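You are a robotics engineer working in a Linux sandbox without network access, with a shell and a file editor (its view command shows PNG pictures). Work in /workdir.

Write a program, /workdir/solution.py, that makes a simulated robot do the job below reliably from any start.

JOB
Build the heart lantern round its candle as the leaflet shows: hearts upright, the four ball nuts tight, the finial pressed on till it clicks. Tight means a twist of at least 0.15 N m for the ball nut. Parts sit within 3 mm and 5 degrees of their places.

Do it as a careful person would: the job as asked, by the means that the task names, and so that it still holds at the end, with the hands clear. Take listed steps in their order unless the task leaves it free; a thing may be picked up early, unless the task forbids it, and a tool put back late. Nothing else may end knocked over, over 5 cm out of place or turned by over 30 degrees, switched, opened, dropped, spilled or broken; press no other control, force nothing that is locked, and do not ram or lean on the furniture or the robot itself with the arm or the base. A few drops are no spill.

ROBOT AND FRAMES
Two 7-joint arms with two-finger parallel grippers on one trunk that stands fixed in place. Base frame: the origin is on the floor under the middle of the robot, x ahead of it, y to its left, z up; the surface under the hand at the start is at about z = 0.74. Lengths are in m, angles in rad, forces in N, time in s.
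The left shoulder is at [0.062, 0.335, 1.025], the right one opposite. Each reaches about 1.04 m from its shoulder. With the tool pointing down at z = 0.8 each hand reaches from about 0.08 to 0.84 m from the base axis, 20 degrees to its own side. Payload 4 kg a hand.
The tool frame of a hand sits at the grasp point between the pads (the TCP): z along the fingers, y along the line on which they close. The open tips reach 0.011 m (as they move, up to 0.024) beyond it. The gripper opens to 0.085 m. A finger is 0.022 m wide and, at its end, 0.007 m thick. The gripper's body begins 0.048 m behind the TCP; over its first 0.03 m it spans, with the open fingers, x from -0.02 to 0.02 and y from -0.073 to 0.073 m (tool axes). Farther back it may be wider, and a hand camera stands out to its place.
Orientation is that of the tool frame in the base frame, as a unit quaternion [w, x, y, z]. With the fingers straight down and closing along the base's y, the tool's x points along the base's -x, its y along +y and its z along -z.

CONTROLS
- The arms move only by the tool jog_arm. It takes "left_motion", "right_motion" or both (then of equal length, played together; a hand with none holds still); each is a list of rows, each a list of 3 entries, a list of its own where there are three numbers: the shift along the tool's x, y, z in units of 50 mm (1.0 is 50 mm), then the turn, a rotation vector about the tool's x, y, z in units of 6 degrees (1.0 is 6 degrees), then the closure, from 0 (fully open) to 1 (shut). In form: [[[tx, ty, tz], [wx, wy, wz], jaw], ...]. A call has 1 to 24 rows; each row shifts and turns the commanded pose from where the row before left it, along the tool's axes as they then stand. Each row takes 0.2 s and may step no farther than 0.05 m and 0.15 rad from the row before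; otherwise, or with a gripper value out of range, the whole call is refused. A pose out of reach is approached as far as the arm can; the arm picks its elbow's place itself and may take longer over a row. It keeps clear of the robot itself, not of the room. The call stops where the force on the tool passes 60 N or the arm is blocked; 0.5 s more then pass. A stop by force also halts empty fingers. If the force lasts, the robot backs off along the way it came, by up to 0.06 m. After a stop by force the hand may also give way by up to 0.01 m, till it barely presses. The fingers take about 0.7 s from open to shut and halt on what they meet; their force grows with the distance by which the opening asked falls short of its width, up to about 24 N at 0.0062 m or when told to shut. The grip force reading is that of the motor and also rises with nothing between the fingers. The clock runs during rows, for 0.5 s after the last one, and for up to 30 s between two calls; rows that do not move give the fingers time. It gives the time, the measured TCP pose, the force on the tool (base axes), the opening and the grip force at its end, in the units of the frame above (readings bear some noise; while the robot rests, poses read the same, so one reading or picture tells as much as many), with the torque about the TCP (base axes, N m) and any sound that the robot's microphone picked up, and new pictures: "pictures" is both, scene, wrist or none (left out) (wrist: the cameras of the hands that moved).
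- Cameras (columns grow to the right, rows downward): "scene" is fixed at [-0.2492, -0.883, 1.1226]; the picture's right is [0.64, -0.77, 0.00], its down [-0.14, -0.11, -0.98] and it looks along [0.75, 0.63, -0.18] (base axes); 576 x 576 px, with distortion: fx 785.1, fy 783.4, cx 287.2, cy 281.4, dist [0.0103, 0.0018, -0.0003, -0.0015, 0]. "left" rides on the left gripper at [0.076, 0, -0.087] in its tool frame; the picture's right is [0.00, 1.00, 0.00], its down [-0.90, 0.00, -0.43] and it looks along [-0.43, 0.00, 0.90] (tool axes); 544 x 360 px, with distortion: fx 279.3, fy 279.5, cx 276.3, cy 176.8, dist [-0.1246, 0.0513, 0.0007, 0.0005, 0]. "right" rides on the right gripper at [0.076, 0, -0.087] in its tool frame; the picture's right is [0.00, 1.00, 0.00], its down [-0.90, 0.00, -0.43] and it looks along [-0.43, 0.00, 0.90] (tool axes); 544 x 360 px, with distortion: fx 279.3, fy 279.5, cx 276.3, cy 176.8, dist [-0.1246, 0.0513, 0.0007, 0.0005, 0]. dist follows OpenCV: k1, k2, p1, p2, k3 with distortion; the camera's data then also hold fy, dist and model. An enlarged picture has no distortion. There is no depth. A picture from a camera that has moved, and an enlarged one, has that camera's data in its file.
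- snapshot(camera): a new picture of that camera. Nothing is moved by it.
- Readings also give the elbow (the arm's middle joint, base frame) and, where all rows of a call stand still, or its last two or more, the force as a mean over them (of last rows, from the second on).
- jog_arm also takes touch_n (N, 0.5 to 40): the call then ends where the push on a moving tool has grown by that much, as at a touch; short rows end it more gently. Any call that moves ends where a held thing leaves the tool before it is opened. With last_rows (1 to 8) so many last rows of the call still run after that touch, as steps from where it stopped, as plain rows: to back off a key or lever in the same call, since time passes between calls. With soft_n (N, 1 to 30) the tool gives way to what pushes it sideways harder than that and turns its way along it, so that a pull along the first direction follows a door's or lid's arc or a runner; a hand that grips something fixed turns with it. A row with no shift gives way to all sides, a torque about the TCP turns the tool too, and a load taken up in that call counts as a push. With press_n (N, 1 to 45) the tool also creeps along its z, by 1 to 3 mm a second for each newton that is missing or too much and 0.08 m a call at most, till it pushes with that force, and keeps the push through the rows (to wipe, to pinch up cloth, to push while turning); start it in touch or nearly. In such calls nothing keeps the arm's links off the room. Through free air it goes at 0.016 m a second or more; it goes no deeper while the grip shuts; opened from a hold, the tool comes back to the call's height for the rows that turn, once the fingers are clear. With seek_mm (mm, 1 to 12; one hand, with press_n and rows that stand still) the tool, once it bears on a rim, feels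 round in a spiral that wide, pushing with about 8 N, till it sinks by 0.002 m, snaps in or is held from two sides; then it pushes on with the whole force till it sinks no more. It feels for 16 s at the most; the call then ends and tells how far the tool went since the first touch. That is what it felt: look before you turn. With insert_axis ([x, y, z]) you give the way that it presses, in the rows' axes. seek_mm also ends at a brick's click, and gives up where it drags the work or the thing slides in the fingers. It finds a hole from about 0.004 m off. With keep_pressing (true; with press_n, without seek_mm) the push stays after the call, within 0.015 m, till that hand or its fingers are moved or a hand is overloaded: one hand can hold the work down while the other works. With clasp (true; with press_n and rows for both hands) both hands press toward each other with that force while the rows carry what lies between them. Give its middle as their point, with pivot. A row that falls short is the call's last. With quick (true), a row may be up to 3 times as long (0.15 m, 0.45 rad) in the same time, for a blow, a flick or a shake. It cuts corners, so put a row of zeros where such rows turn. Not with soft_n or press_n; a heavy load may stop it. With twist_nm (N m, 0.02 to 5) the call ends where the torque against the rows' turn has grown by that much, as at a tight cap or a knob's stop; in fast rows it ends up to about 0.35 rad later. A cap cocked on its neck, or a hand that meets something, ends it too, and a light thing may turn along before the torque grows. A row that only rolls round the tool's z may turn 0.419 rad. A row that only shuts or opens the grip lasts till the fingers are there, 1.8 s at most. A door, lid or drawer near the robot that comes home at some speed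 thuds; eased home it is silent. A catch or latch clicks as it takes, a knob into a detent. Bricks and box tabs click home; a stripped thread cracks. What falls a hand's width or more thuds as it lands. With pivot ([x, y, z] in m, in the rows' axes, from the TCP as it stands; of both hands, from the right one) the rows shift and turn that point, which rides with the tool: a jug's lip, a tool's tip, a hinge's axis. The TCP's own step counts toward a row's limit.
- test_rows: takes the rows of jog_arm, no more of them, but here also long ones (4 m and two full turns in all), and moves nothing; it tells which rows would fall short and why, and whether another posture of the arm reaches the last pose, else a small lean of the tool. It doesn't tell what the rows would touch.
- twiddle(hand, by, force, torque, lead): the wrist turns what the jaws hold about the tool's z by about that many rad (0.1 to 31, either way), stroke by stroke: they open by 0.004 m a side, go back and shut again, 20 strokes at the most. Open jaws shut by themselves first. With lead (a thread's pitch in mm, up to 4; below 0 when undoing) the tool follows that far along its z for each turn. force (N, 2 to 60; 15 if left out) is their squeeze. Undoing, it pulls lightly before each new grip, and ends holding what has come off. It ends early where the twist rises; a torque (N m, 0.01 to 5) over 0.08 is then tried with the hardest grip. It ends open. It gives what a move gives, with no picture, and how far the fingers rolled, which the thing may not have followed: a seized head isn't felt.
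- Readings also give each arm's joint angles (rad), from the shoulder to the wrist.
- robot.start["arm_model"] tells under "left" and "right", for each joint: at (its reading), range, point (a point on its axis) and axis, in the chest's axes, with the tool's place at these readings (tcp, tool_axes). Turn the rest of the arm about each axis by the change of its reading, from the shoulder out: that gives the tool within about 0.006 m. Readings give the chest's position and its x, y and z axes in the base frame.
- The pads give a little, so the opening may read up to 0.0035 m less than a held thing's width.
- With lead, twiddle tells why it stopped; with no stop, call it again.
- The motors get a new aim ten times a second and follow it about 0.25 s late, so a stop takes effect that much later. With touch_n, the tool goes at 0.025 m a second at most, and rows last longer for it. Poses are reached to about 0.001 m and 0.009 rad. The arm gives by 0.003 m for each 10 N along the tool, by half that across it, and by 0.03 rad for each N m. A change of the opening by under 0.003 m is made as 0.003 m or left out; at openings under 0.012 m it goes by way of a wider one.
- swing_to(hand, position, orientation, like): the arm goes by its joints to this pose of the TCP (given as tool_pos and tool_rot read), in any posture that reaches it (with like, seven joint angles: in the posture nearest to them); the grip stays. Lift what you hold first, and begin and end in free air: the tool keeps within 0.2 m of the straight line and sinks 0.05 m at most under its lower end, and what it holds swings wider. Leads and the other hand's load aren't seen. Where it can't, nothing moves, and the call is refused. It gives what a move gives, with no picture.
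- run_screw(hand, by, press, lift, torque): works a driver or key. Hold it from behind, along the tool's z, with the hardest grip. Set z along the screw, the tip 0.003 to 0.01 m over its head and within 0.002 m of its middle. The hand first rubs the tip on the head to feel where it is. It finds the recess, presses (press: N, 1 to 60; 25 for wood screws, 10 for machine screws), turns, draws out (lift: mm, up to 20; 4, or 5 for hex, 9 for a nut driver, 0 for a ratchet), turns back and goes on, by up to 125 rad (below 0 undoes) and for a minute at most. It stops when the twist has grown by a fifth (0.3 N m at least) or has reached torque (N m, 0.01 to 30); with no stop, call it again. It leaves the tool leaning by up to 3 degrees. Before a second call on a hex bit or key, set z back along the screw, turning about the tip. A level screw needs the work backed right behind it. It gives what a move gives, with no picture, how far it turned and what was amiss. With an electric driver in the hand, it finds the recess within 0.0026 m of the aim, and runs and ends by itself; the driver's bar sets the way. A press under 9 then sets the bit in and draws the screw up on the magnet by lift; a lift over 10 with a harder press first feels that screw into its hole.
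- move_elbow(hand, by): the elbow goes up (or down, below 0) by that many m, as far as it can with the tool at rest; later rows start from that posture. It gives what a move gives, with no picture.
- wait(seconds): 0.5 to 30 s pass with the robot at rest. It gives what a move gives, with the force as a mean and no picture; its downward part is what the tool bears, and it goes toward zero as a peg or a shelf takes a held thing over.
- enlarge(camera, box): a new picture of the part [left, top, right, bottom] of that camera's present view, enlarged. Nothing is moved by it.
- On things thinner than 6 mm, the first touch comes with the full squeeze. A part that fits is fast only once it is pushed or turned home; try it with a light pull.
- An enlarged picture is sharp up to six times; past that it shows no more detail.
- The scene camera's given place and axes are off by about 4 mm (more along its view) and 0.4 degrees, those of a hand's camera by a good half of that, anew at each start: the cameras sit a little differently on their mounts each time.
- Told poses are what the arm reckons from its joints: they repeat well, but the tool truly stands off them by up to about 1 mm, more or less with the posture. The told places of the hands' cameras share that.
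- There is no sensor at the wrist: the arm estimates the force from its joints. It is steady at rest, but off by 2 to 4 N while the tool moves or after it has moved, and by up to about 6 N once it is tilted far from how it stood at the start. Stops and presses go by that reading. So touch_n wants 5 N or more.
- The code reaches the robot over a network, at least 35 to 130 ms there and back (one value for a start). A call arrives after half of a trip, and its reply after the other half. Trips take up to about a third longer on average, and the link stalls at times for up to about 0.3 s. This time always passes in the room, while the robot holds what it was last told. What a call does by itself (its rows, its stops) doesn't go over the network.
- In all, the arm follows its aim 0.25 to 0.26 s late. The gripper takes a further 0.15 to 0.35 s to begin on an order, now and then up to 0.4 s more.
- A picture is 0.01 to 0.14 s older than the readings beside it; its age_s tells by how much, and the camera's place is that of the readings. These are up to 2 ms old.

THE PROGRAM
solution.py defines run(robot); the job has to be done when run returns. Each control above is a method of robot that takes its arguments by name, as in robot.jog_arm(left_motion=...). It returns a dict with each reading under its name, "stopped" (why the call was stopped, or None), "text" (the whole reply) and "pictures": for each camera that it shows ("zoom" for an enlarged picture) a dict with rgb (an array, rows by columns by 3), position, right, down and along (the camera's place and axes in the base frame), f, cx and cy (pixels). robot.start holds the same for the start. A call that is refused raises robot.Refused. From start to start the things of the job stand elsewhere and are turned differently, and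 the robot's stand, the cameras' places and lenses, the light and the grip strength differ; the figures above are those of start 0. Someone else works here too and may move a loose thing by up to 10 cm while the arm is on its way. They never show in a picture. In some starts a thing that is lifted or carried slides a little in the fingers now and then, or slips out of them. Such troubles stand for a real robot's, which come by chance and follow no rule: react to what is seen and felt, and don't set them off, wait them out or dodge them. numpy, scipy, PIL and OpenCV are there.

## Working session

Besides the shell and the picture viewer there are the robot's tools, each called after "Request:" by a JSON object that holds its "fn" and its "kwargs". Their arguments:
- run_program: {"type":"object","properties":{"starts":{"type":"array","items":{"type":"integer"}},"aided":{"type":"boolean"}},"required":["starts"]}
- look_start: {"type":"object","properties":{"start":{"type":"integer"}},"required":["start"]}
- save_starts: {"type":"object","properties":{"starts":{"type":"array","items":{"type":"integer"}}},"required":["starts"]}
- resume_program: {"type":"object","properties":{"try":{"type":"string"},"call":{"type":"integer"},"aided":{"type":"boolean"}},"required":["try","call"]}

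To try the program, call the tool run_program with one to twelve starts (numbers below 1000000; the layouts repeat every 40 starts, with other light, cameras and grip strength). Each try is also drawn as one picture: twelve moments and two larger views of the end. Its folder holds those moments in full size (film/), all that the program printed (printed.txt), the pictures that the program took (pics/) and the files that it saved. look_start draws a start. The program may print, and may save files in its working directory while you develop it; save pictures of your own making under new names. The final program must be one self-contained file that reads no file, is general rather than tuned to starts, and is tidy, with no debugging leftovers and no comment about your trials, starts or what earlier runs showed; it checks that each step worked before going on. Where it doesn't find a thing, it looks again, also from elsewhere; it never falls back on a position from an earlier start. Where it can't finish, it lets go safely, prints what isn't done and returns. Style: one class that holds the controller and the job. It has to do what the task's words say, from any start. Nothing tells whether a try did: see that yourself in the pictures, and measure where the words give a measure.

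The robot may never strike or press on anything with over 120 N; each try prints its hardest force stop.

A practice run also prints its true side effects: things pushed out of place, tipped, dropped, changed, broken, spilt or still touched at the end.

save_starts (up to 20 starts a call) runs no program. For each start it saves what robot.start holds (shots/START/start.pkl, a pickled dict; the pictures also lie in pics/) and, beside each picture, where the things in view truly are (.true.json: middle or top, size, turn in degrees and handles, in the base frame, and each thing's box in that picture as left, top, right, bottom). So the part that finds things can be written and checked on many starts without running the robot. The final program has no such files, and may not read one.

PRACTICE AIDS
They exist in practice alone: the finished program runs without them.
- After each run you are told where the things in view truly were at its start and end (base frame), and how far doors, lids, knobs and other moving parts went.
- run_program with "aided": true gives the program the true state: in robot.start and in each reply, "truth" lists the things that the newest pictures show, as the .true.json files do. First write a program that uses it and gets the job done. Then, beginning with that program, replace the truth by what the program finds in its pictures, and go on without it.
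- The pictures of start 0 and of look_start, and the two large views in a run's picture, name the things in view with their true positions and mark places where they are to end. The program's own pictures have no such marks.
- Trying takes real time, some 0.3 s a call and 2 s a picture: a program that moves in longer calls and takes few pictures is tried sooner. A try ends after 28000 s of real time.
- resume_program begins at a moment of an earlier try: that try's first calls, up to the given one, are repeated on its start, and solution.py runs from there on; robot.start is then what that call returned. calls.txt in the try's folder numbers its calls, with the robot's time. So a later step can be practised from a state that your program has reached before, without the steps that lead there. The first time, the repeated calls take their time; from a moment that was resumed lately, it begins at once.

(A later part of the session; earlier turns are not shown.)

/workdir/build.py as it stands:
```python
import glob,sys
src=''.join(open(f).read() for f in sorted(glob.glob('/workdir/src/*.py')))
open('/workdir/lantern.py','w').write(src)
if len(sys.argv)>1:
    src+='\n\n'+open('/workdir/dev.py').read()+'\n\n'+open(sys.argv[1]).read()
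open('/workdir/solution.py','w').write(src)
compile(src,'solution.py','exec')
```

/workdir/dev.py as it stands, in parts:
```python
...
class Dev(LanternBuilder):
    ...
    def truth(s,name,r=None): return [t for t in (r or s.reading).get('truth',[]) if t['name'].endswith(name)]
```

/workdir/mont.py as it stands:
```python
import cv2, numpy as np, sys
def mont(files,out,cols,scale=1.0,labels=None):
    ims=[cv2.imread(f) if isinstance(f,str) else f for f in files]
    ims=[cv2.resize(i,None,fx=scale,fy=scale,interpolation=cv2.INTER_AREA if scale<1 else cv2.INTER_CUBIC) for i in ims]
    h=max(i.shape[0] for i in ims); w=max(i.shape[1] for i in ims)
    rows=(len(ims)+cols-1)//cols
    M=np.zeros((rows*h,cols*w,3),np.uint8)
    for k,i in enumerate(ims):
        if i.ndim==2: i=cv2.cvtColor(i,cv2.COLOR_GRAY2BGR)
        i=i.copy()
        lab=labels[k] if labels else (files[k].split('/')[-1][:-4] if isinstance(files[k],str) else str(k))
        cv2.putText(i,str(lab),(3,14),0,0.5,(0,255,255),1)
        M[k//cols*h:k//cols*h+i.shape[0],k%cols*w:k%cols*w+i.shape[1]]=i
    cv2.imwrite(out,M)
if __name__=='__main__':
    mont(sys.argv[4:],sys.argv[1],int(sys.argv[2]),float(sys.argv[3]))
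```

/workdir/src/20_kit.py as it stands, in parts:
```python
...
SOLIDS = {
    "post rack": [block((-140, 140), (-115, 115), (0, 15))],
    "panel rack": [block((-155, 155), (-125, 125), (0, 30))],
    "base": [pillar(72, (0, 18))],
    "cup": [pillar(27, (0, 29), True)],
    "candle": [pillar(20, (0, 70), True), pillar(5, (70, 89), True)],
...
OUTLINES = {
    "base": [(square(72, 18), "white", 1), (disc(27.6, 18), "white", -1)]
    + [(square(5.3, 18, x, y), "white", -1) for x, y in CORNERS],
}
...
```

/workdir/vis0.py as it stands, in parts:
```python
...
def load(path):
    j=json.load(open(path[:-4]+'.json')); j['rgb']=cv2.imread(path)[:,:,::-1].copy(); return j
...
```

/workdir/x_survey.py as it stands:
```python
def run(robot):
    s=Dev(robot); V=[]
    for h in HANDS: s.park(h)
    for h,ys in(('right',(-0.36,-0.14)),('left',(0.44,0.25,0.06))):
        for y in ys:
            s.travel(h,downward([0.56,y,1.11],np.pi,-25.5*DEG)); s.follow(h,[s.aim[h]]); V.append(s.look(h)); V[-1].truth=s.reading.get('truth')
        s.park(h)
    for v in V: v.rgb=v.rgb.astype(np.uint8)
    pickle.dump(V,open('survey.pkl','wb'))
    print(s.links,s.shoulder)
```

Request:
{"fn": "run_program", "kwargs": {"starts": [0], "aided": true}}

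```text
start 0: the program ran to its end; ended at 38 s after 27 calls; force stops 0; side effects: none; picture: runs/007_start0/film.png
truly, at the start (base frame, m): lantern base middle [0.653, -0.019, 0.749], turned 92.0 degrees; corner post middle [0.776, 0.36, 0.821], turned -103.0 degrees; red heart panel middle [0.773, -0.226, 0.807], turned -86.0 degrees; corner post middle [0.763, 0.303, 0.821], turned -103.0 degrees; pink heart panel middle [0.781, -0.354, 0.807], turned -86.0 degrees; corner post middle [0.749, 0.247, 0.821], turned -103.0 degrees; red heart panel middle [0.726, -0.357, 0.807], turned -86.0 degrees; corner post middle [0.736, 0.19, 0.821], turned -103.0 degrees; pink heart panel middle [0.718, -0.229, 0.807], turned -86.0 degrees; gold candle cup middle [0.663, 0.296, 0.769], turned -103.0 degrees; battery pillar candle middle [0.733, 0.108, 0.784], turned 85.0 degrees; lantern roof middle [0.59, -0.301, 0.787], turned -86.0 degrees; ball nut middle [0.668, 0.399, 0.766], turned 154.0 degrees; ball nut middle [0.533, 0.002, 0.751], turned 50.0 degrees; ball nut middle [0.654, 0.163, 0.751], turned 180.0 degrees; ball nut middle [0.8, 0.398, 0.751], turned -169.0 degrees
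truly, at the end (base frame, m): lantern base middle [0.653, -0.019, 0.749], turned 92.0 degrees; corner post middle [0.776, 0.36, 0.821], turned -103.0 degrees; red heart panel middle [0.773, -0.226, 0.807], turned -86.0 degrees; corner post middle [0.763, 0.303, 0.821], turned -103.0 degrees; pink heart panel middle [0.781, -0.354, 0.807], turned -86.0 degrees; corner post middle [0.749, 0.247, 0.821], turned -103.0 degrees; red heart panel middle [0.726, -0.357, 0.807], turned -86.0 degrees; corner post middle [0.736, 0.19, 0.821], turned -103.0 degrees; pink heart panel middle [0.718, -0.229, 0.807], turned -86.0 degrees; gold candle cup middle [0.663, 0.296, 0.769], turned -103.0 degrees; battery pillar candle middle [0.733, 0.108, 0.784], turned 85.0 degrees; lantern roof middle [0.59, -0.301, 0.787], turned -86.0 degrees; ball nut middle [0.668, 0.399, 0.766], turned 154.0 degrees; ball nut middle [0.533, 0.002, 0.751], turned 50.0 degrees; ball nut middle [0.654, 0.163, 0.751], turned 180.0 degrees; heart finial middle [0.569, 0.105, 0.747], turned -39.0 degrees
  #1 t1 l  (530.4,377.1,1079.8) y179.9 t0.2 F [-1.2, 0.5, -1.0] Mz 0.0 w85.3 q0.9,-2.7   
  #2 t7 l  (453.5,384.7,1080.1) y7.0 t0.1 F [0.7, -0.1, 0.4] Mz 0.02 w85.3 q0.3,0.1   
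  #3 t8 l  (449.8,385.2,1079.8) y-0.1 t0.1 F [0.0, 0.3, 1.4] Mz 0.11 w85.3 q0.3,0.2   
  #4 t13 r  (449.5,-375.2,1088.2) y6.9 t0.1 F [-2.3, 0.0, -1.3] Mz -0.1 w85.3 q0.2,0.3   
  #5 t14 r  (449.5,-386.2,1088.7) y-0.3 t0.1 F [1.2, -0.2, -1.5] Mz 0.14 w85.3 q0.2,0.2   
  #6 t14 r  (449.5,-386.0,1080.1) y-0.1 t0.0 F [0.2, -0.4, -1.6] Mz 0.12 w85.3 q0.2,0.2   
  #7 t15 r  (449.8,-385.6,1110.9) y-0.1 t0.2 F [0.5, -1.7, -2.5] Mz -0.07 w85.3 q0.2,0.2   
  #8 t17 r  (560.0,-360.9,1110.3) y-0.2 t25.2 F [0.0, 0.6, -0.3] Mz 0.02 w85.3 q0.2,0.1   
  #9 t18 r  (560.2,-360.7,1110.4) y-0.2 t25.2 F [0.3, 0.4, -1.2] Mz -0.01 w85.3 q0.2,0.1   
  #11 t20 r  (560.5,-141.0,1110.3) y-0.2 t25.2 F [-0.1, -0.5, 0.1] Mz 0.05 w85.3 q0.0,-0.6   
  #12 t22 r  (559.7,-140.2,1110.0) y-0.2 t25.2 F [-0.4, -1.0, -0.3] Mz -0.02 w85.3 q0.0,-0.6   
  #14 t24 r  (449.1,-386.7,1109.0) y-0.3 t0.3 F [1.5, -0.2, -0.2] Mz -0.1 w85.3 q0.2,0.2   
  #15 t25 r  (449.6,-386.2,1079.8) y-0.3 t0.4 F [0.0, 0.0, -1.4] Mz -0.1 w85.3 q0.2,0.2   
  #16 t26 l  (450.1,385.1,1109.7) y0.0 t0.1 F [-3.1, -1.0, -1.9] Mz -0.07 w85.3 q0.3,0.2   
  #17 t27 l  (559.9,440.1,1109.5) y0.2 t25.4 F [0.8, -1.5, 1.1] Mz 0.08 w85.3 q0.3,0.4   
  #18 t28 l  (559.8,440.0,1109.5) y0.1 t25.5 F [0.9, -1.4, 1.1] Mz 0.07 w85.3 q0.3,0.4   
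  #20 t30 l  (559.9,250.8,1110.2) y0.2 t25.5 F [0.6, 0.4, 1.0] Mz 0.17 w85.3 q0.2,-0.2   
  #21 t32 l  (559.7,249.5,1110.1) y0.3 t25.5 F [0.2, -0.6, 0.9] Mz 0.19 w85.3 q0.2,-0.2   
  #23 t34 l  (559.4,58.6,1109.9) y0.2 t25.5 F [-1.4, 0.1, -0.5] Mz -0.06 w85.3 q0.2,-0.7   
  #24 t34 l  (559.6,60.1,1109.8) y0.3 t25.5 F [0.2, -1.7, 1.8] Mz 0.05 w85.3 q0.1,-0.7   
  #26 t37 l  (449.9,385.1,1110.0) y-0.3 t0.4 F [0.1, 0.7, -0.2] Mz 0.02 w85.3 q0.3,0.2   
  #27 t38 l  (449.9,385.0,1079.2) y-0.3 t0.3 F [0.0, -0.2, 0.9] Mz 0.16 w85.3 q0.3,0.2   
[0.42080372 0.31442694 0.3095004 ] {'left': array([0.0623, 0.3349, 1.0248]), 'right': array([ 0.0611, -0.3351,  1.0248])}
```

```bash
cd /workdir
sed -i 's/s=Dev(robot); V=\[\]/s=Dev(robot); V=[]; s.verbose=False/; /print(s.links/d' x_survey.py; python3 build.py x_survey.py
```

```text
(no output)
```

Request:
{"fn": "run_program", "kwargs": {"starts": [2,6,9,11,13,16,19], "aided": true}}

```text
start 2: the program ran to its end; ended at 38 s after 27 calls; force stops 0; side effects: none; picture: runs/008_start2/film.png
truly, at the start (base frame, m): lantern base middle [0.515, -0.033, 0.749], turned -3.0 degrees; corner post middle [0.658, 0.382, 0.821], turned -91.0 degrees; red heart panel middle [0.657, -0.237, 0.807], turned -77.0 degrees; corner post middle [0.658, 0.324, 0.821], turned -91.0 degrees; pink heart panel middle [0.685, -0.362, 0.807], turned -77.0 degrees; corner post middle [0.657, 0.266, 0.821], turned -91.0 degrees; red heart panel middle [0.631, -0.374, 0.807], turned -77.0 degrees; corner post middle [0.656, 0.208, 0.821], turned -91.0 degrees; pink heart panel middle [0.604, -0.249, 0.807], turned -77.0 degrees; gold candle cup middle [0.562, 0.296, 0.769], turned -91.0 degrees; battery pillar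 candle middle [0.547, 0.091, 0.784], turned 142.0 degrees; lantern roof middle [0.489, -0.34, 0.787], turned -77.0 degrees; ball nut middle [0.613, 0.473, 0.751], turned -176.0 degrees; ball nut middle [0.696, 0.078, 0.751], turned -69.0 degrees; ball nut middle [0.554, 0.373, 0.766], turned -88.0 degrees; ball nut middle [0.365, 0.171, 0.751], turned 138.0 degrees
truly, at the end (base frame, m): lantern base middle [0.515, -0.033, 0.749], turned -3.0 degrees; corner post middle [0.658, 0.382, 0.821], turned -91.0 degrees; red heart panel middle [0.657, -0.237, 0.807], turned -77.0 degrees; corner post middle [0.658, 0.324, 0.821], turned -91.0 degrees; pink heart panel middle [0.685, -0.362, 0.807], turned -77.0 degrees; corner post middle [0.657, 0.266, 0.821], turned -91.0 degrees; red heart panel middle [0.631, -0.374, 0.807], turned -77.0 degrees; corner post middle [0.656, 0.208, 0.821], turned -91.0 degrees; pink heart panel middle [0.604, -0.249, 0.807], turned -77.0 degrees; gold candle cup middle [0.562, 0.296, 0.769], turned -91.0 degrees; battery pillar candle middle [0.547, 0.091, 0.784], turned 142.0 degrees; lantern roof middle [0.489, -0.34, 0.787], turned -77.0 degrees; ball nut middle [0.613, 0.473, 0.751], turned -176.0 degrees; ball nut middle [0.696, 0.078, 0.751], turned -69.0 degrees; ball nut middle [0.554, 0.373, 0.766], turned -88.0 degrees; ball nut middle [0.365, 0.171, 0.751], turned 138.0 degrees

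start 6: the program ran to its end; ended at 45 s after 33 calls; force stops 0; side effects: none; picture: runs/008_start6/film.png
truly, at the start (base frame, m): lantern base middle [0.51, 0.057, 0.749], turned 44.0 degrees; corner post middle [0.645, 0.437, 0.821], turned -90.0 degrees; red heart panel middle [0.662, -0.22, 0.807], turned -80.0 degrees; corner post middle [0.645, 0.379, 0.821], turned -90.0 degrees; pink heart panel middle [0.684, -0.346, 0.807], turned -80.0 degrees; corner post middle [0.645, 0.321, 0.821], turned -90.0 degrees; red heart panel middle [0.63, -0.356, 0.807], turned -80.0 degrees; corner post middle [0.645, 0.263, 0.821], turned -90.0 degrees; pink heart panel middle [0.608, -0.23, 0.807], turned -80.0 degrees; gold candle cup middle [0.55, 0.35, 0.769], turned -90.0 degrees; battery pillar candle middle [0.55, 0.43, 0.799], turned -90.0 degrees; lantern roof middle [0.489, -0.315, 0.787], turned -80.0 degrees; ball nut middle [0.383, 0.436, 0.751], turned -144.0 degrees; ball nut middle [0.639, 0.487, 0.751], turned 93.0 degrees; ball nut middle [0.37, 0.164, 0.751], turned 129.0 degrees; ball nut middle [0.494, 0.399, 0.766], turned 67.0 degrees
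truly, at the end (base frame, m): lantern base middle [0.51, 0.057, 0.749], turned 44.0 degrees; corner post middle [0.645, 0.437, 0.821], turned -90.0 degrees; red heart panel middle [0.662, -0.22, 0.807], turned -80.0 degrees; corner post middle [0.645, 0.379, 0.821], turned -90.0 degrees; pink heart panel middle [0.684, -0.346, 0.807], turned -80.0 degrees; corner post middle [0.645, 0.321, 0.821], turned -90.0 degrees; red heart panel middle [0.63, -0.356, 0.807], turned -80.0 degrees; corner post middle [0.645, 0.263, 0.821], turned -90.0 degrees; pink heart panel middle [0.608, -0.23, 0.807], turned -80.0 degrees; gold candle cup middle [0.55, 0.35, 0.769], turned -90.0 degrees; battery pillar candle middle [0.55, 0.43, 0.799], turned -90.0 degrees; lantern roof middle [0.489, -0.315, 0.787], turned -80.0 degrees; ball nut middle [0.383, 0.436, 0.751], turned -144.0 degrees; ball nut middle [0.639, 0.487, 0.751], turned 93.0 degrees; ball nut middle [0.37, 0.164, 0.751], turned 129.0 degrees; ball nut middle [0.494, 0.399, 0.766], turned 67.0 degrees
  #7 t15 r move_elbow (449.6,-383.6,1079.6) y-0.3 t0.1 F [-0.9, -1.2, -0.8] Mz -0.13 w85.3 q0.7,0.3 {'by': 0.2}  {'right hand out of reach, approached as far as the arm can': 'row 1'}
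  #9 t17 r move_elbow (449.7,-383.8,1109.3) y-0.3 t0.1 F [-0.4, -1.3, -0.5] Mz -0.01 w85.3 q0.7,0.3 {'by': 0.2}  {'right hand out of reach, approached as far as the arm can': 'row 1'}
  #11 t19 r move_elbow (559.6,-360.5,1109.6) y-0.2 t25.4 F [-2.4, -0.3, 0.4] Mz 0.02 w85.3 q0.7,0.2 {'by': 0.2}  {'right hand out of reach, approached as far as the arm can': 'row 1'}
  #15 t23 r move_elbow (559.8,-139.8,1110.1) y-0.2 t25.4 F [-0.8, -1.0, -0.6] Mz 0.14 w85.3 q0.6,-0.4 {'by': 0.2}  {'right hand out of reach, approached as far as the arm can': 'row 1'}
  #19 t28 r move_elbow (450.8,-383.0,1110.4) y0.1 t0.3 F [-1.0, 0.3, -1.2] Mz 0.15 w85.3 q0.8,0.3 {'by': 0.2}  {'right hand out of reach, approached as far as the arm can': 'row 1'}
  #21 t30 r move_elbow (450.1,-383.8,1079.7) y0.1 t0.3 F [-0.2, -0.2, 0.1] Mz 0.04 w85.3 q0.7,0.3 {'by': 0.2}  {'right hand out of reach, approached as far as the arm can': 'row 1'}

start 9: the program ran to its end; ended at 41 s after 27 calls; force stops 0; side effects: none; picture: runs/008_start9/film.png
truly, at the start (base frame, m): lantern base middle [0.551, -0.117, 0.749], turned 104.0 degrees; corner post middle [0.645, 0.287, 0.821], turned -90.0 degrees; red heart panel middle [0.691, -0.359, 0.807], turned -91.0 degrees; corner post middle [0.645, 0.229, 0.821], turned -90.0 degrees; pink heart panel middle [0.688, -0.487, 0.807], turned -91.0 degrees; corner post middle [0.645, 0.171, 0.821], turned -90.0 degrees; red heart panel middle [0.633, -0.486, 0.807], turned -91.0 degrees; corner post middle [0.645, 0.113, 0.821], turned -90.0 degrees; pink heart panel middle [0.636, -0.358, 0.807], turned -91.0 degrees; gold candle cup middle [0.55, 0.2, 0.769], turned -90.0 degrees; battery pillar candle middle [0.429, 0.033,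 0.784], turned 157.0 degrees; lantern roof middle [0.502, -0.419, 0.787], turned -91.0 degrees; ball nut middle [0.727, 0.12, 0.751], turned 64.0 degrees; ball nut middle [0.579, 0.346, 0.751], turned -128.0 degrees; ball nut middle [0.671, 0.059, 0.751], turned -44.0 degrees; ball nut middle [0.386, 0.179, 0.751], turned 60.0 degrees
truly, at the end (base frame, m): lantern base middle [0.551, -0.117, 0.749], turned 104.0 degrees; corner post middle [0.645, 0.287, 0.821], turned -90.0 degrees; red heart panel middle [0.691, -0.359, 0.807], turned -91.0 degrees; corner post middle [0.645, 0.229, 0.821], turned -90.0 degrees; pink heart panel middle [0.688, -0.487, 0.807], turned -91.0 degrees; corner post middle [0.645, 0.171, 0.821], turned -90.0 degrees; red heart panel middle [0.633, -0.486, 0.807], turned -91.0 degrees; corner post middle [0.645, 0.113, 0.821], turned -90.0 degrees; pink heart panel middle [0.636, -0.358, 0.807], turned -91.0 degrees; gold candle cup middle [0.55, 0.2, 0.769], turned -90.0 degrees; battery pillar candle middle [0.429, 0.033, 0.784], turned 157.0 degrees; lantern roof middle [0.502, -0.419, 0.787], turned -91.0 degrees; ball nut middle [0.727, 0.12, 0.751], turned 64.0 degrees; ball nut middle [0.579, 0.346, 0.751], turned -128.0 degrees; ball nut middle [0.671, 0.059, 0.751], turned -44.0 degrees; ball nut middle [0.386, 0.179, 0.751], turned 60.0 degrees

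start 11: the program ran to its end; ended at 44 s after 30 calls; force stops 0; side effects: none; picture: runs/008_start11/film.png
truly, at the start (base frame, m): lantern base middle [0.57, -0.121, 0.749], turned -77.0 degrees; corner post middle [0.712, 0.335, 0.821], turned -85.0 degrees; red heart panel middle [0.77, -0.296, 0.807], turned -83.0 degrees; corner post middle [0.717, 0.277, 0.821], turned -85.0 degrees; pink heart panel middle [0.785, -0.423, 0.807], turned -83.0 degrees; corner post middle [0.722, 0.219, 0.821], turned -85.0 degrees; red heart panel middle [0.731, -0.43, 0.807], turned -83.0 degrees; corner post middle [0.727, 0.162, 0.821], turned -85.0 degrees; pink heart panel middle [0.715, -0.303, 0.807], turned -83.0 degrees; gold candle cup middle [0.625, 0.24, 0.769], turned -85.0 degrees; battery pillar candle middle [0.618, 0.32, 0.799], turned -85.0 degrees; lantern roof middle [0.592, -0.383, 0.787], turned -83.0 degrees; ball nut middle [0.642, 0.415, 0.751], turned -20.0 degrees; ball nut middle [0.809, 0.191, 0.751], turned -96.0 degrees; ball nut middle [0.668, 0.388, 0.75], turned -137.0 degrees; ball nut middle [0.499, 0.051, 0.751], turned 155.0 degrees
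truly, at the end (base frame, m): lantern base middle [0.57, -0.121, 0.749], turned -77.0 degrees; corner post middle [0.712, 0.335, 0.821], turned -85.0 degrees; red heart panel middle [0.77, -0.296, 0.807], turned -83.0 degrees; corner post middle [0.717, 0.277, 0.821], turned -85.0 degrees; pink heart panel middle [0.785, -0.423, 0.807], turned -83.0 degrees; corner post middle [0.722, 0.219, 0.821], turned -85.0 degrees; red heart panel middle [0.731, -0.43, 0.807], turned -83.0 degrees; corner post middle [0.727, 0.162, 0.821], turned -85.0 degrees; pink heart panel middle [0.715, -0.303, 0.807], turned -83.0 degrees; gold candle cup middle [0.625, 0.24, 0.769], turned -85.0 degrees; battery pillar candle middle [0.618, 0.32, 0.799], turned -85.0 degrees; lantern roof middle [0.592, -0.383, 0.787], turned -83.0 degrees; ball nut middle [0.642, 0.415, 0.751], turned -20.0 degrees; ball nut middle [0.809, 0.191, 0.751], turned -96.0 degrees; ball nut middle [0.668, 0.388, 0.75], turned -137.0 degrees; ball nut middle [0.499, 0.051, 0.751], turned 155.0 degrees
  #5 t10 r move_elbow (446.4,-109.7,1080.3) y179.9 t0.1 F [-0.4, -1.7, 0.9] Mz 0.03 w85.0 q-0.2,2.6 {'by': 0.2}  {'right hand out of reach, approached as far as the arm can': 'row 1'}
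  #22 t33 l move_elbow (560.7,251.3,1110.0) y0.2 t25.5 F [-3.5, 3.0, 0.5] Mz -0.3 w85.0 q-0.5,-0.4 {'by': 0.2}  {'left hand out of reach, approached as far as the arm can': 'row 1'}
  #26 t38 l move_elbow (560.6,61.7,1109.5) y0.1 t25.5 F [-0.5, 3.8, 1.1] Mz -0.4 w85.0 q-0.2,-0.8 {'by': 0.2}  {'left hand out of reach, approached as far as the arm can': 'row 1'}

start 13: the program ran to its end; ended at 43 s after 32 calls; force stops 0; side effects: none; picture: runs/008_start13/film.png
truly, at the start (base frame, m): lantern base middle [0.695, -0.097, 0.749], turned 11.0 degrees; corner post middle [0.745, 0.337, 0.821], turned -90.0 degrees; red heart panel middle [0.758, -0.307, 0.807], turned -84.0 degrees; corner post middle [0.745, 0.279, 0.821], turned -90.0 degrees; pink heart panel middle [0.772, -0.434, 0.807], turned -84.0 degrees; corner post middle [0.745, 0.221, 0.821], turned -90.0 degrees; red heart panel middle [0.717, -0.44, 0.807], turned -84.0 degrees; corner post middle [0.745, 0.163, 0.821], turned -90.0 degrees; pink heart panel middle [0.703, -0.313, 0.807], turned -84.0 degrees; gold candle cup middle [0.65, 0.25, 0.769], turned -90.0 degrees; battery pillar candle middle [0.65, 0.33, 0.799], turned -90.0 degrees; lantern roof middle [0.579, -0.391, 0.787], turned -84.0 degrees; ball nut middle [0.707, 0.227, 0.766], turned -153.0 degrees; ball nut middle [0.681, 0.404, 0.751], turned 176.0 degrees; ball nut middle [0.528, -0.12, 0.751], turned -147.0 degrees; ball nut middle [0.807, 0.161, 0.751], turned -117.0 degrees
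truly, at the end (base frame, m): lantern base middle [0.695, -0.097, 0.749], turned 11.0 degrees; corner post middle [0.745, 0.337, 0.821], turned -90.0 degrees; red heart panel middle [0.758, -0.307, 0.807], turned -84.0 degrees; corner post middle [0.745, 0.279, 0.821], turned -90.0 degrees; pink heart panel middle [0.772, -0.434, 0.807], turned -84.0 degrees; corner post middle [0.745, 0.221, 0.821], turned -90.0 degrees; red heart panel middle [0.717, -0.44, 0.807], turned -84.0 degrees; corner post middle [0.745, 0.163, 0.821], turned -90.0 degrees; pink heart panel middle [0.703, -0.313, 0.807], turned -84.0 degrees; gold candle cup middle [0.65, 0.25, 0.769], turned -90.0 degrees; battery pillar candle middle [0.65, 0.33, 0.799], turned -90.0 degrees; lantern roof middle [0.579, -0.391, 0.787], turned -84.0 degrees; ball nut middle [0.707, 0.227, 0.766], turned -153.0 degrees; ball nut middle [0.681, 0.404, 0.751], turned 176.0 degrees; ball nut middle [0.528, -0.12, 0.751], turned -147.0 degrees; ball nut middle [0.807, 0.161, 0.751], turned -117.0 degrees
  #4 t8 l move_elbow (450.5,384.3,1079.4) y0.0 t0.3 F [0.2, 0.0, -0.2] Mz -0.02 w85.3 q-0.5,0.0 {'by': 0.2}  {'left hand out of reach, approached as far as the arm can': 'row 1'}
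  #18 t26 l move_elbow (450.0,384.6,1109.1) y0.0 t0.3 F [-0.6, -0.1, 0.4] Mz -0.01 w85.3 q-0.5,0.0 {'by': 0.2}  {'left hand out of reach, approached as far as the arm can': 'row 1'}
  #20 t30 l move_elbow (560.3,439.2,1108.3) y-0.1 t25.5 F [-0.5, 1.6, 0.5] Mz -0.09 w85.3 q-0.5,0.2 {'by': 0.2}  {'left hand out of reach, approached as far as the arm can': 'row 1'}
  #24 t34 l move_elbow (559.5,249.5,1109.8) y-0.1 t25.5 F [-1.3, 1.0, -1.4] Mz -0.06 w85.3 q-0.5,-0.4 {'by': 0.2}  {'left hand out of reach, approached as far as the arm can': 'row 1'}
  #28 t38 l move_elbow (559.4,59.9,1110.0) y-0.1 t25.5 F [-1.6, -0.7, 1.2] Mz 0.1 w85.3 q-0.3,-0.8 {'by': 0.2}  {'left hand out of reach, approached as far as the arm can': 'row 1'}

start 16: the program ran to its end; ended at 42 s after 33 calls; force stops 0; side effects: none; picture: runs/008_start16/film.png
truly, at the start (base frame, m): lantern base middle [0.673, 0.062, 0.749], turned -93.0 degrees; corner post middle [0.745, 0.487, 0.821], turned -90.0 degrees; red heart panel middle [0.77, -0.114, 0.807], turned -85.0 degrees; corner post middle [0.745, 0.429, 0.821], turned -90.0 degrees; pink heart panel middle [0.781, -0.241, 0.807], turned -85.0 degrees; corner post middle [0.745, 0.371, 0.821], turned -90.0 degrees; red heart panel middle [0.726, -0.246, 0.807], turned -85.0 degrees; corner post middle [0.745, 0.313, 0.821], turned -90.0 degrees; pink heart panel middle [0.715, -0.118, 0.807], turned -85.0 degrees; gold candle cup middle [0.65, 0.4, 0.769], turned -90.0 degrees; battery pillar candle middle [0.827, 0.471, 0.784], turned 3.0 degrees; lantern roof middle [0.589, -0.194, 0.787], turned -85.0 degrees; ball nut middle [0.471, 0.447, 0.751], turned -5.0 degrees; ball nut middle [0.599, 0.308, 0.766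], turned -80.0 degrees; ball nut middle [0.691, 0.286, 0.766], turned 36.0 degrees; ball nut middle [0.751, 0.568, 0.751], turned 136.0 degrees
truly, at the end (base frame, m): lantern base middle [0.673, 0.062, 0.749], turned -93.0 degrees; corner post middle [0.745, 0.487, 0.821], turned -90.0 degrees; red heart panel middle [0.77, -0.114, 0.807], turned -85.0 degrees; corner post middle [0.745, 0.429, 0.821], turned -90.0 degrees; pink heart panel middle [0.781, -0.241, 0.807], turned -85.0 degrees; corner post middle [0.745, 0.371, 0.821], turned -90.0 degrees; red heart panel middle [0.726, -0.246, 0.807], turned -85.0 degrees; corner post middle [0.745, 0.313, 0.821], turned -90.0 degrees; pink heart panel middle [0.715, -0.118, 0.807], turned -85.0 degrees; gold candle cup middle [0.65, 0.4, 0.769], turned -90.0 degrees; battery pillar candle middle [0.827, 0.471, 0.784], turned 3.0 degrees; lantern roof middle [0.589, -0.194, 0.787], turned -85.0 degrees; ball nut middle [0.471, 0.447, 0.751], turned -5.0 degrees; ball nut middle [0.599, 0.308, 0.766], turned -80.0 degrees; ball nut middle [0.691, 0.286, 0.766], turned 36.0 degrees; ball nut middle [0.751, 0.568, 0.751], turned 136.0 degrees
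  #7 t16 r move_elbow (450.4,-383.4,1080.3) y0.0 t0.1 F [2.3, 1.6, -1.0] Mz -0.12 w85.2 q0.8,0.3 {'by': 0.2}  {'right hand out of reach, approached as far as the arm can': 'row 1'}
  #9 t17 r move_elbow (450.2,-383.4,1109.8) y0.1 t0.2 F [1.5, 1.5, -0.1] Mz -0.16 w85.2 q0.8,0.3 {'by': 0.2}  {'right hand out of reach, approached as far as the arm can': 'row 1'}
  #11 t20 r move_elbow (559.7,-360.3,1110.3) y-0.2 t25.4 F [1.7, 1.2, 1.0] Mz -0.12 w85.2 q0.8,0.3 {'by': 0.2}  {'right hand out of reach, approached as far as the arm can': 'row 1'}
  #15 t23 r move_elbow (560.1,-139.7,1110.3) y-0.3 t25.4 F [1.7, -0.4, 1.7] Mz 0.0 w85.2 q0.7,-0.4 {'by': 0.2}  {'right hand out of reach, approached as far as the arm can': 'row 1'}
  #19 t27 r move_elbow (450.7,-383.4,1109.8) y0.2 t0.3 F [2.4, 0.5, -0.4] Mz -0.01 w85.2 q0.8,0.3 {'by': 0.2}  {'right hand out of reach, approached as far as the arm can': 'row 1'}
  #21 t29 r move_elbow (450.5,-383.4,1080.2) y0.2 t0.3 F [1.9, 2.0, 0.7] Mz 0.0 w85.2 q0.8,0.3 {'by': 0.2}  {'right hand out of reach, approached as far as the arm can': 'row 1'}

start 19: the program ran to its end; ended at 44 s after 33 calls; force stops 0; side effects: none; picture: runs/008_start19/film.png
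truly, at the start (base frame, m): lantern base middle [0.598, -0.151, 0.749], turned 107.0 degrees; corner post middle [0.679, 0.327, 0.821], turned -92.0 degrees; red heart panel middle [0.712, -0.342, 0.807], turned -79.0 degrees; corner post middle [0.677, 0.269, 0.821], turned -92.0 degrees; pink heart panel middle [0.736, -0.468, 0.807], turned -79.0 degrees; corner post middle [0.676, 0.211, 0.821], turned -92.0 degrees; red heart panel middle [0.682, -0.478, 0.807], turned -79.0 degrees; corner post middle [0.674, 0.153, 0.821], turned -92.0 degrees; pink heart panel middle [0.658, -0.352, 0.807], turned -79.0 degrees; gold candle cup middle [0.581, 0.243, 0.769], turned -92.0 degrees; battery pillar candle middle [0.511, 0.006, 0.784], turned -160.0 degrees; lantern roof middle [0.54, -0.44, 0.787], turned -79.0 degrees; ball nut middle [0.408, 0.278, 0.751], turned -2.0 degrees; ball nut middle [0.588, 0.002, 0.751], turned -40.0 degrees; ball nut middle [0.435, 0.101, 0.751], turned 134.0 degrees; ball nut middle [0.636, 0.37, 0.751], turned -48.0 degrees
truly, at the end (base frame, m): lantern base middle [0.598, -0.151, 0.749], turned 107.0 degrees; corner post middle [0.679, 0.327, 0.821], turned -92.0 degrees; red heart panel middle [0.712, -0.342, 0.807], turned -79.0 degrees; corner post middle [0.677, 0.269, 0.821], turned -92.0 degrees; pink heart panel middle [0.736, -0.468, 0.807], turned -79.0 degrees; corner post middle [0.676, 0.211, 0.821], turned -92.0 degrees; red heart panel middle [0.682, -0.478, 0.807], turned -79.0 degrees; corner post middle [0.674, 0.153, 0.821], turned -92.0 degrees; pink heart panel middle [0.658, -0.352, 0.807], turned -79.0 degrees; gold candle cup middle [0.581, 0.243, 0.769], turned -92.0 degrees; battery pillar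 candle middle [0.511, 0.006, 0.784], turned -160.0 degrees; lantern roof middle [0.54, -0.44, 0.787], turned -79.0 degrees; ball nut middle [0.408, 0.278, 0.751], turned -2.0 degrees; ball nut middle [0.588, 0.002, 0.751], turned -40.0 degrees; ball nut middle [0.435, 0.101, 0.751], turned 134.0 degrees; ball nut middle [0.636, 0.37, 0.751], turned -48.0 degrees
  #4 t8 l move_elbow (449.9,385.0,1080.1) y0.0 t0.3 F [0.0, -2.9, -1.2] Mz 0.07 w85.1 q-0.5,0.0 {'by': 0.2}  {'left hand out of reach, approached as far as the arm can': 'row 1'}
  #6 t10 r move_elbow (440.9,-131.4,1080.3) y180.0 t0.0 F [-1.0, -1.0, 0.4] Mz -0.04 w85.1 q-0.4,2.5 {'by': 0.2}  {'right hand out of reach, approached as far as the arm can': 'row 1'}
  #19 t29 l move_elbow (449.6,384.7,1110.5) y0.0 t0.3 F [-1.4, -1.3, -2.1] Mz -0.07 w85.1 q-0.5,0.0 {'by': 0.2}  {'left hand out of reach, approached as far as the arm can': 'row 1'}
  #21 t32 l move_elbow (560.3,440.1,1110.6) y0.1 t25.5 F [-0.6, -4.2, 0.1] Mz 0.29 w85.1 q-0.5,0.2 {'by': 0.2}  {'left hand out of reach, approached as far as the arm can': 'row 1'}
  #25 t35 l move_elbow (559.9,249.6,1109.9) y0.1 t25.5 F [0.4, -0.7, 0.8] Mz 0.21 w85.1 q-0.5,-0.4 {'by': 0.2}  {'left hand out of reach, approached as far as the arm can': 'row 1'}
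  #29 t39 l move_elbow (559.7,59.6,1110.2) y0.1 t25.5 F [-1.5, -2.4, -0.4] Mz 0.13 w85.1 q-0.3,-0.8 {'by': 0.2}  {'left hand out of reach, approached as far as the arm can': 'row 1'}
```

```bash
cd /workdir; ls -d runs/*; python3 - <<'E'
import pickle,glob
from mont import mont
I=[]
for d in sorted(glob.glob('runs/*/survey.pkl')):
    if any(k in d for k in('start2/','start9/','start16/')):
        I+=[v.rgb[:,:,::-1].copy() for v in pickle.load(open(d,'rb'))]
mont(I,'v/a.png',5,0.7)
E
```

```text
runs/002_start0
runs/003_start0
runs/004_start0
runs/005_start0
runs/006_start1
runs/007_start0
runs/008_start11
runs/008_start13
runs/008_start16
runs/008_start19
runs/008_start2
runs/008_start6
runs/008_start9
```

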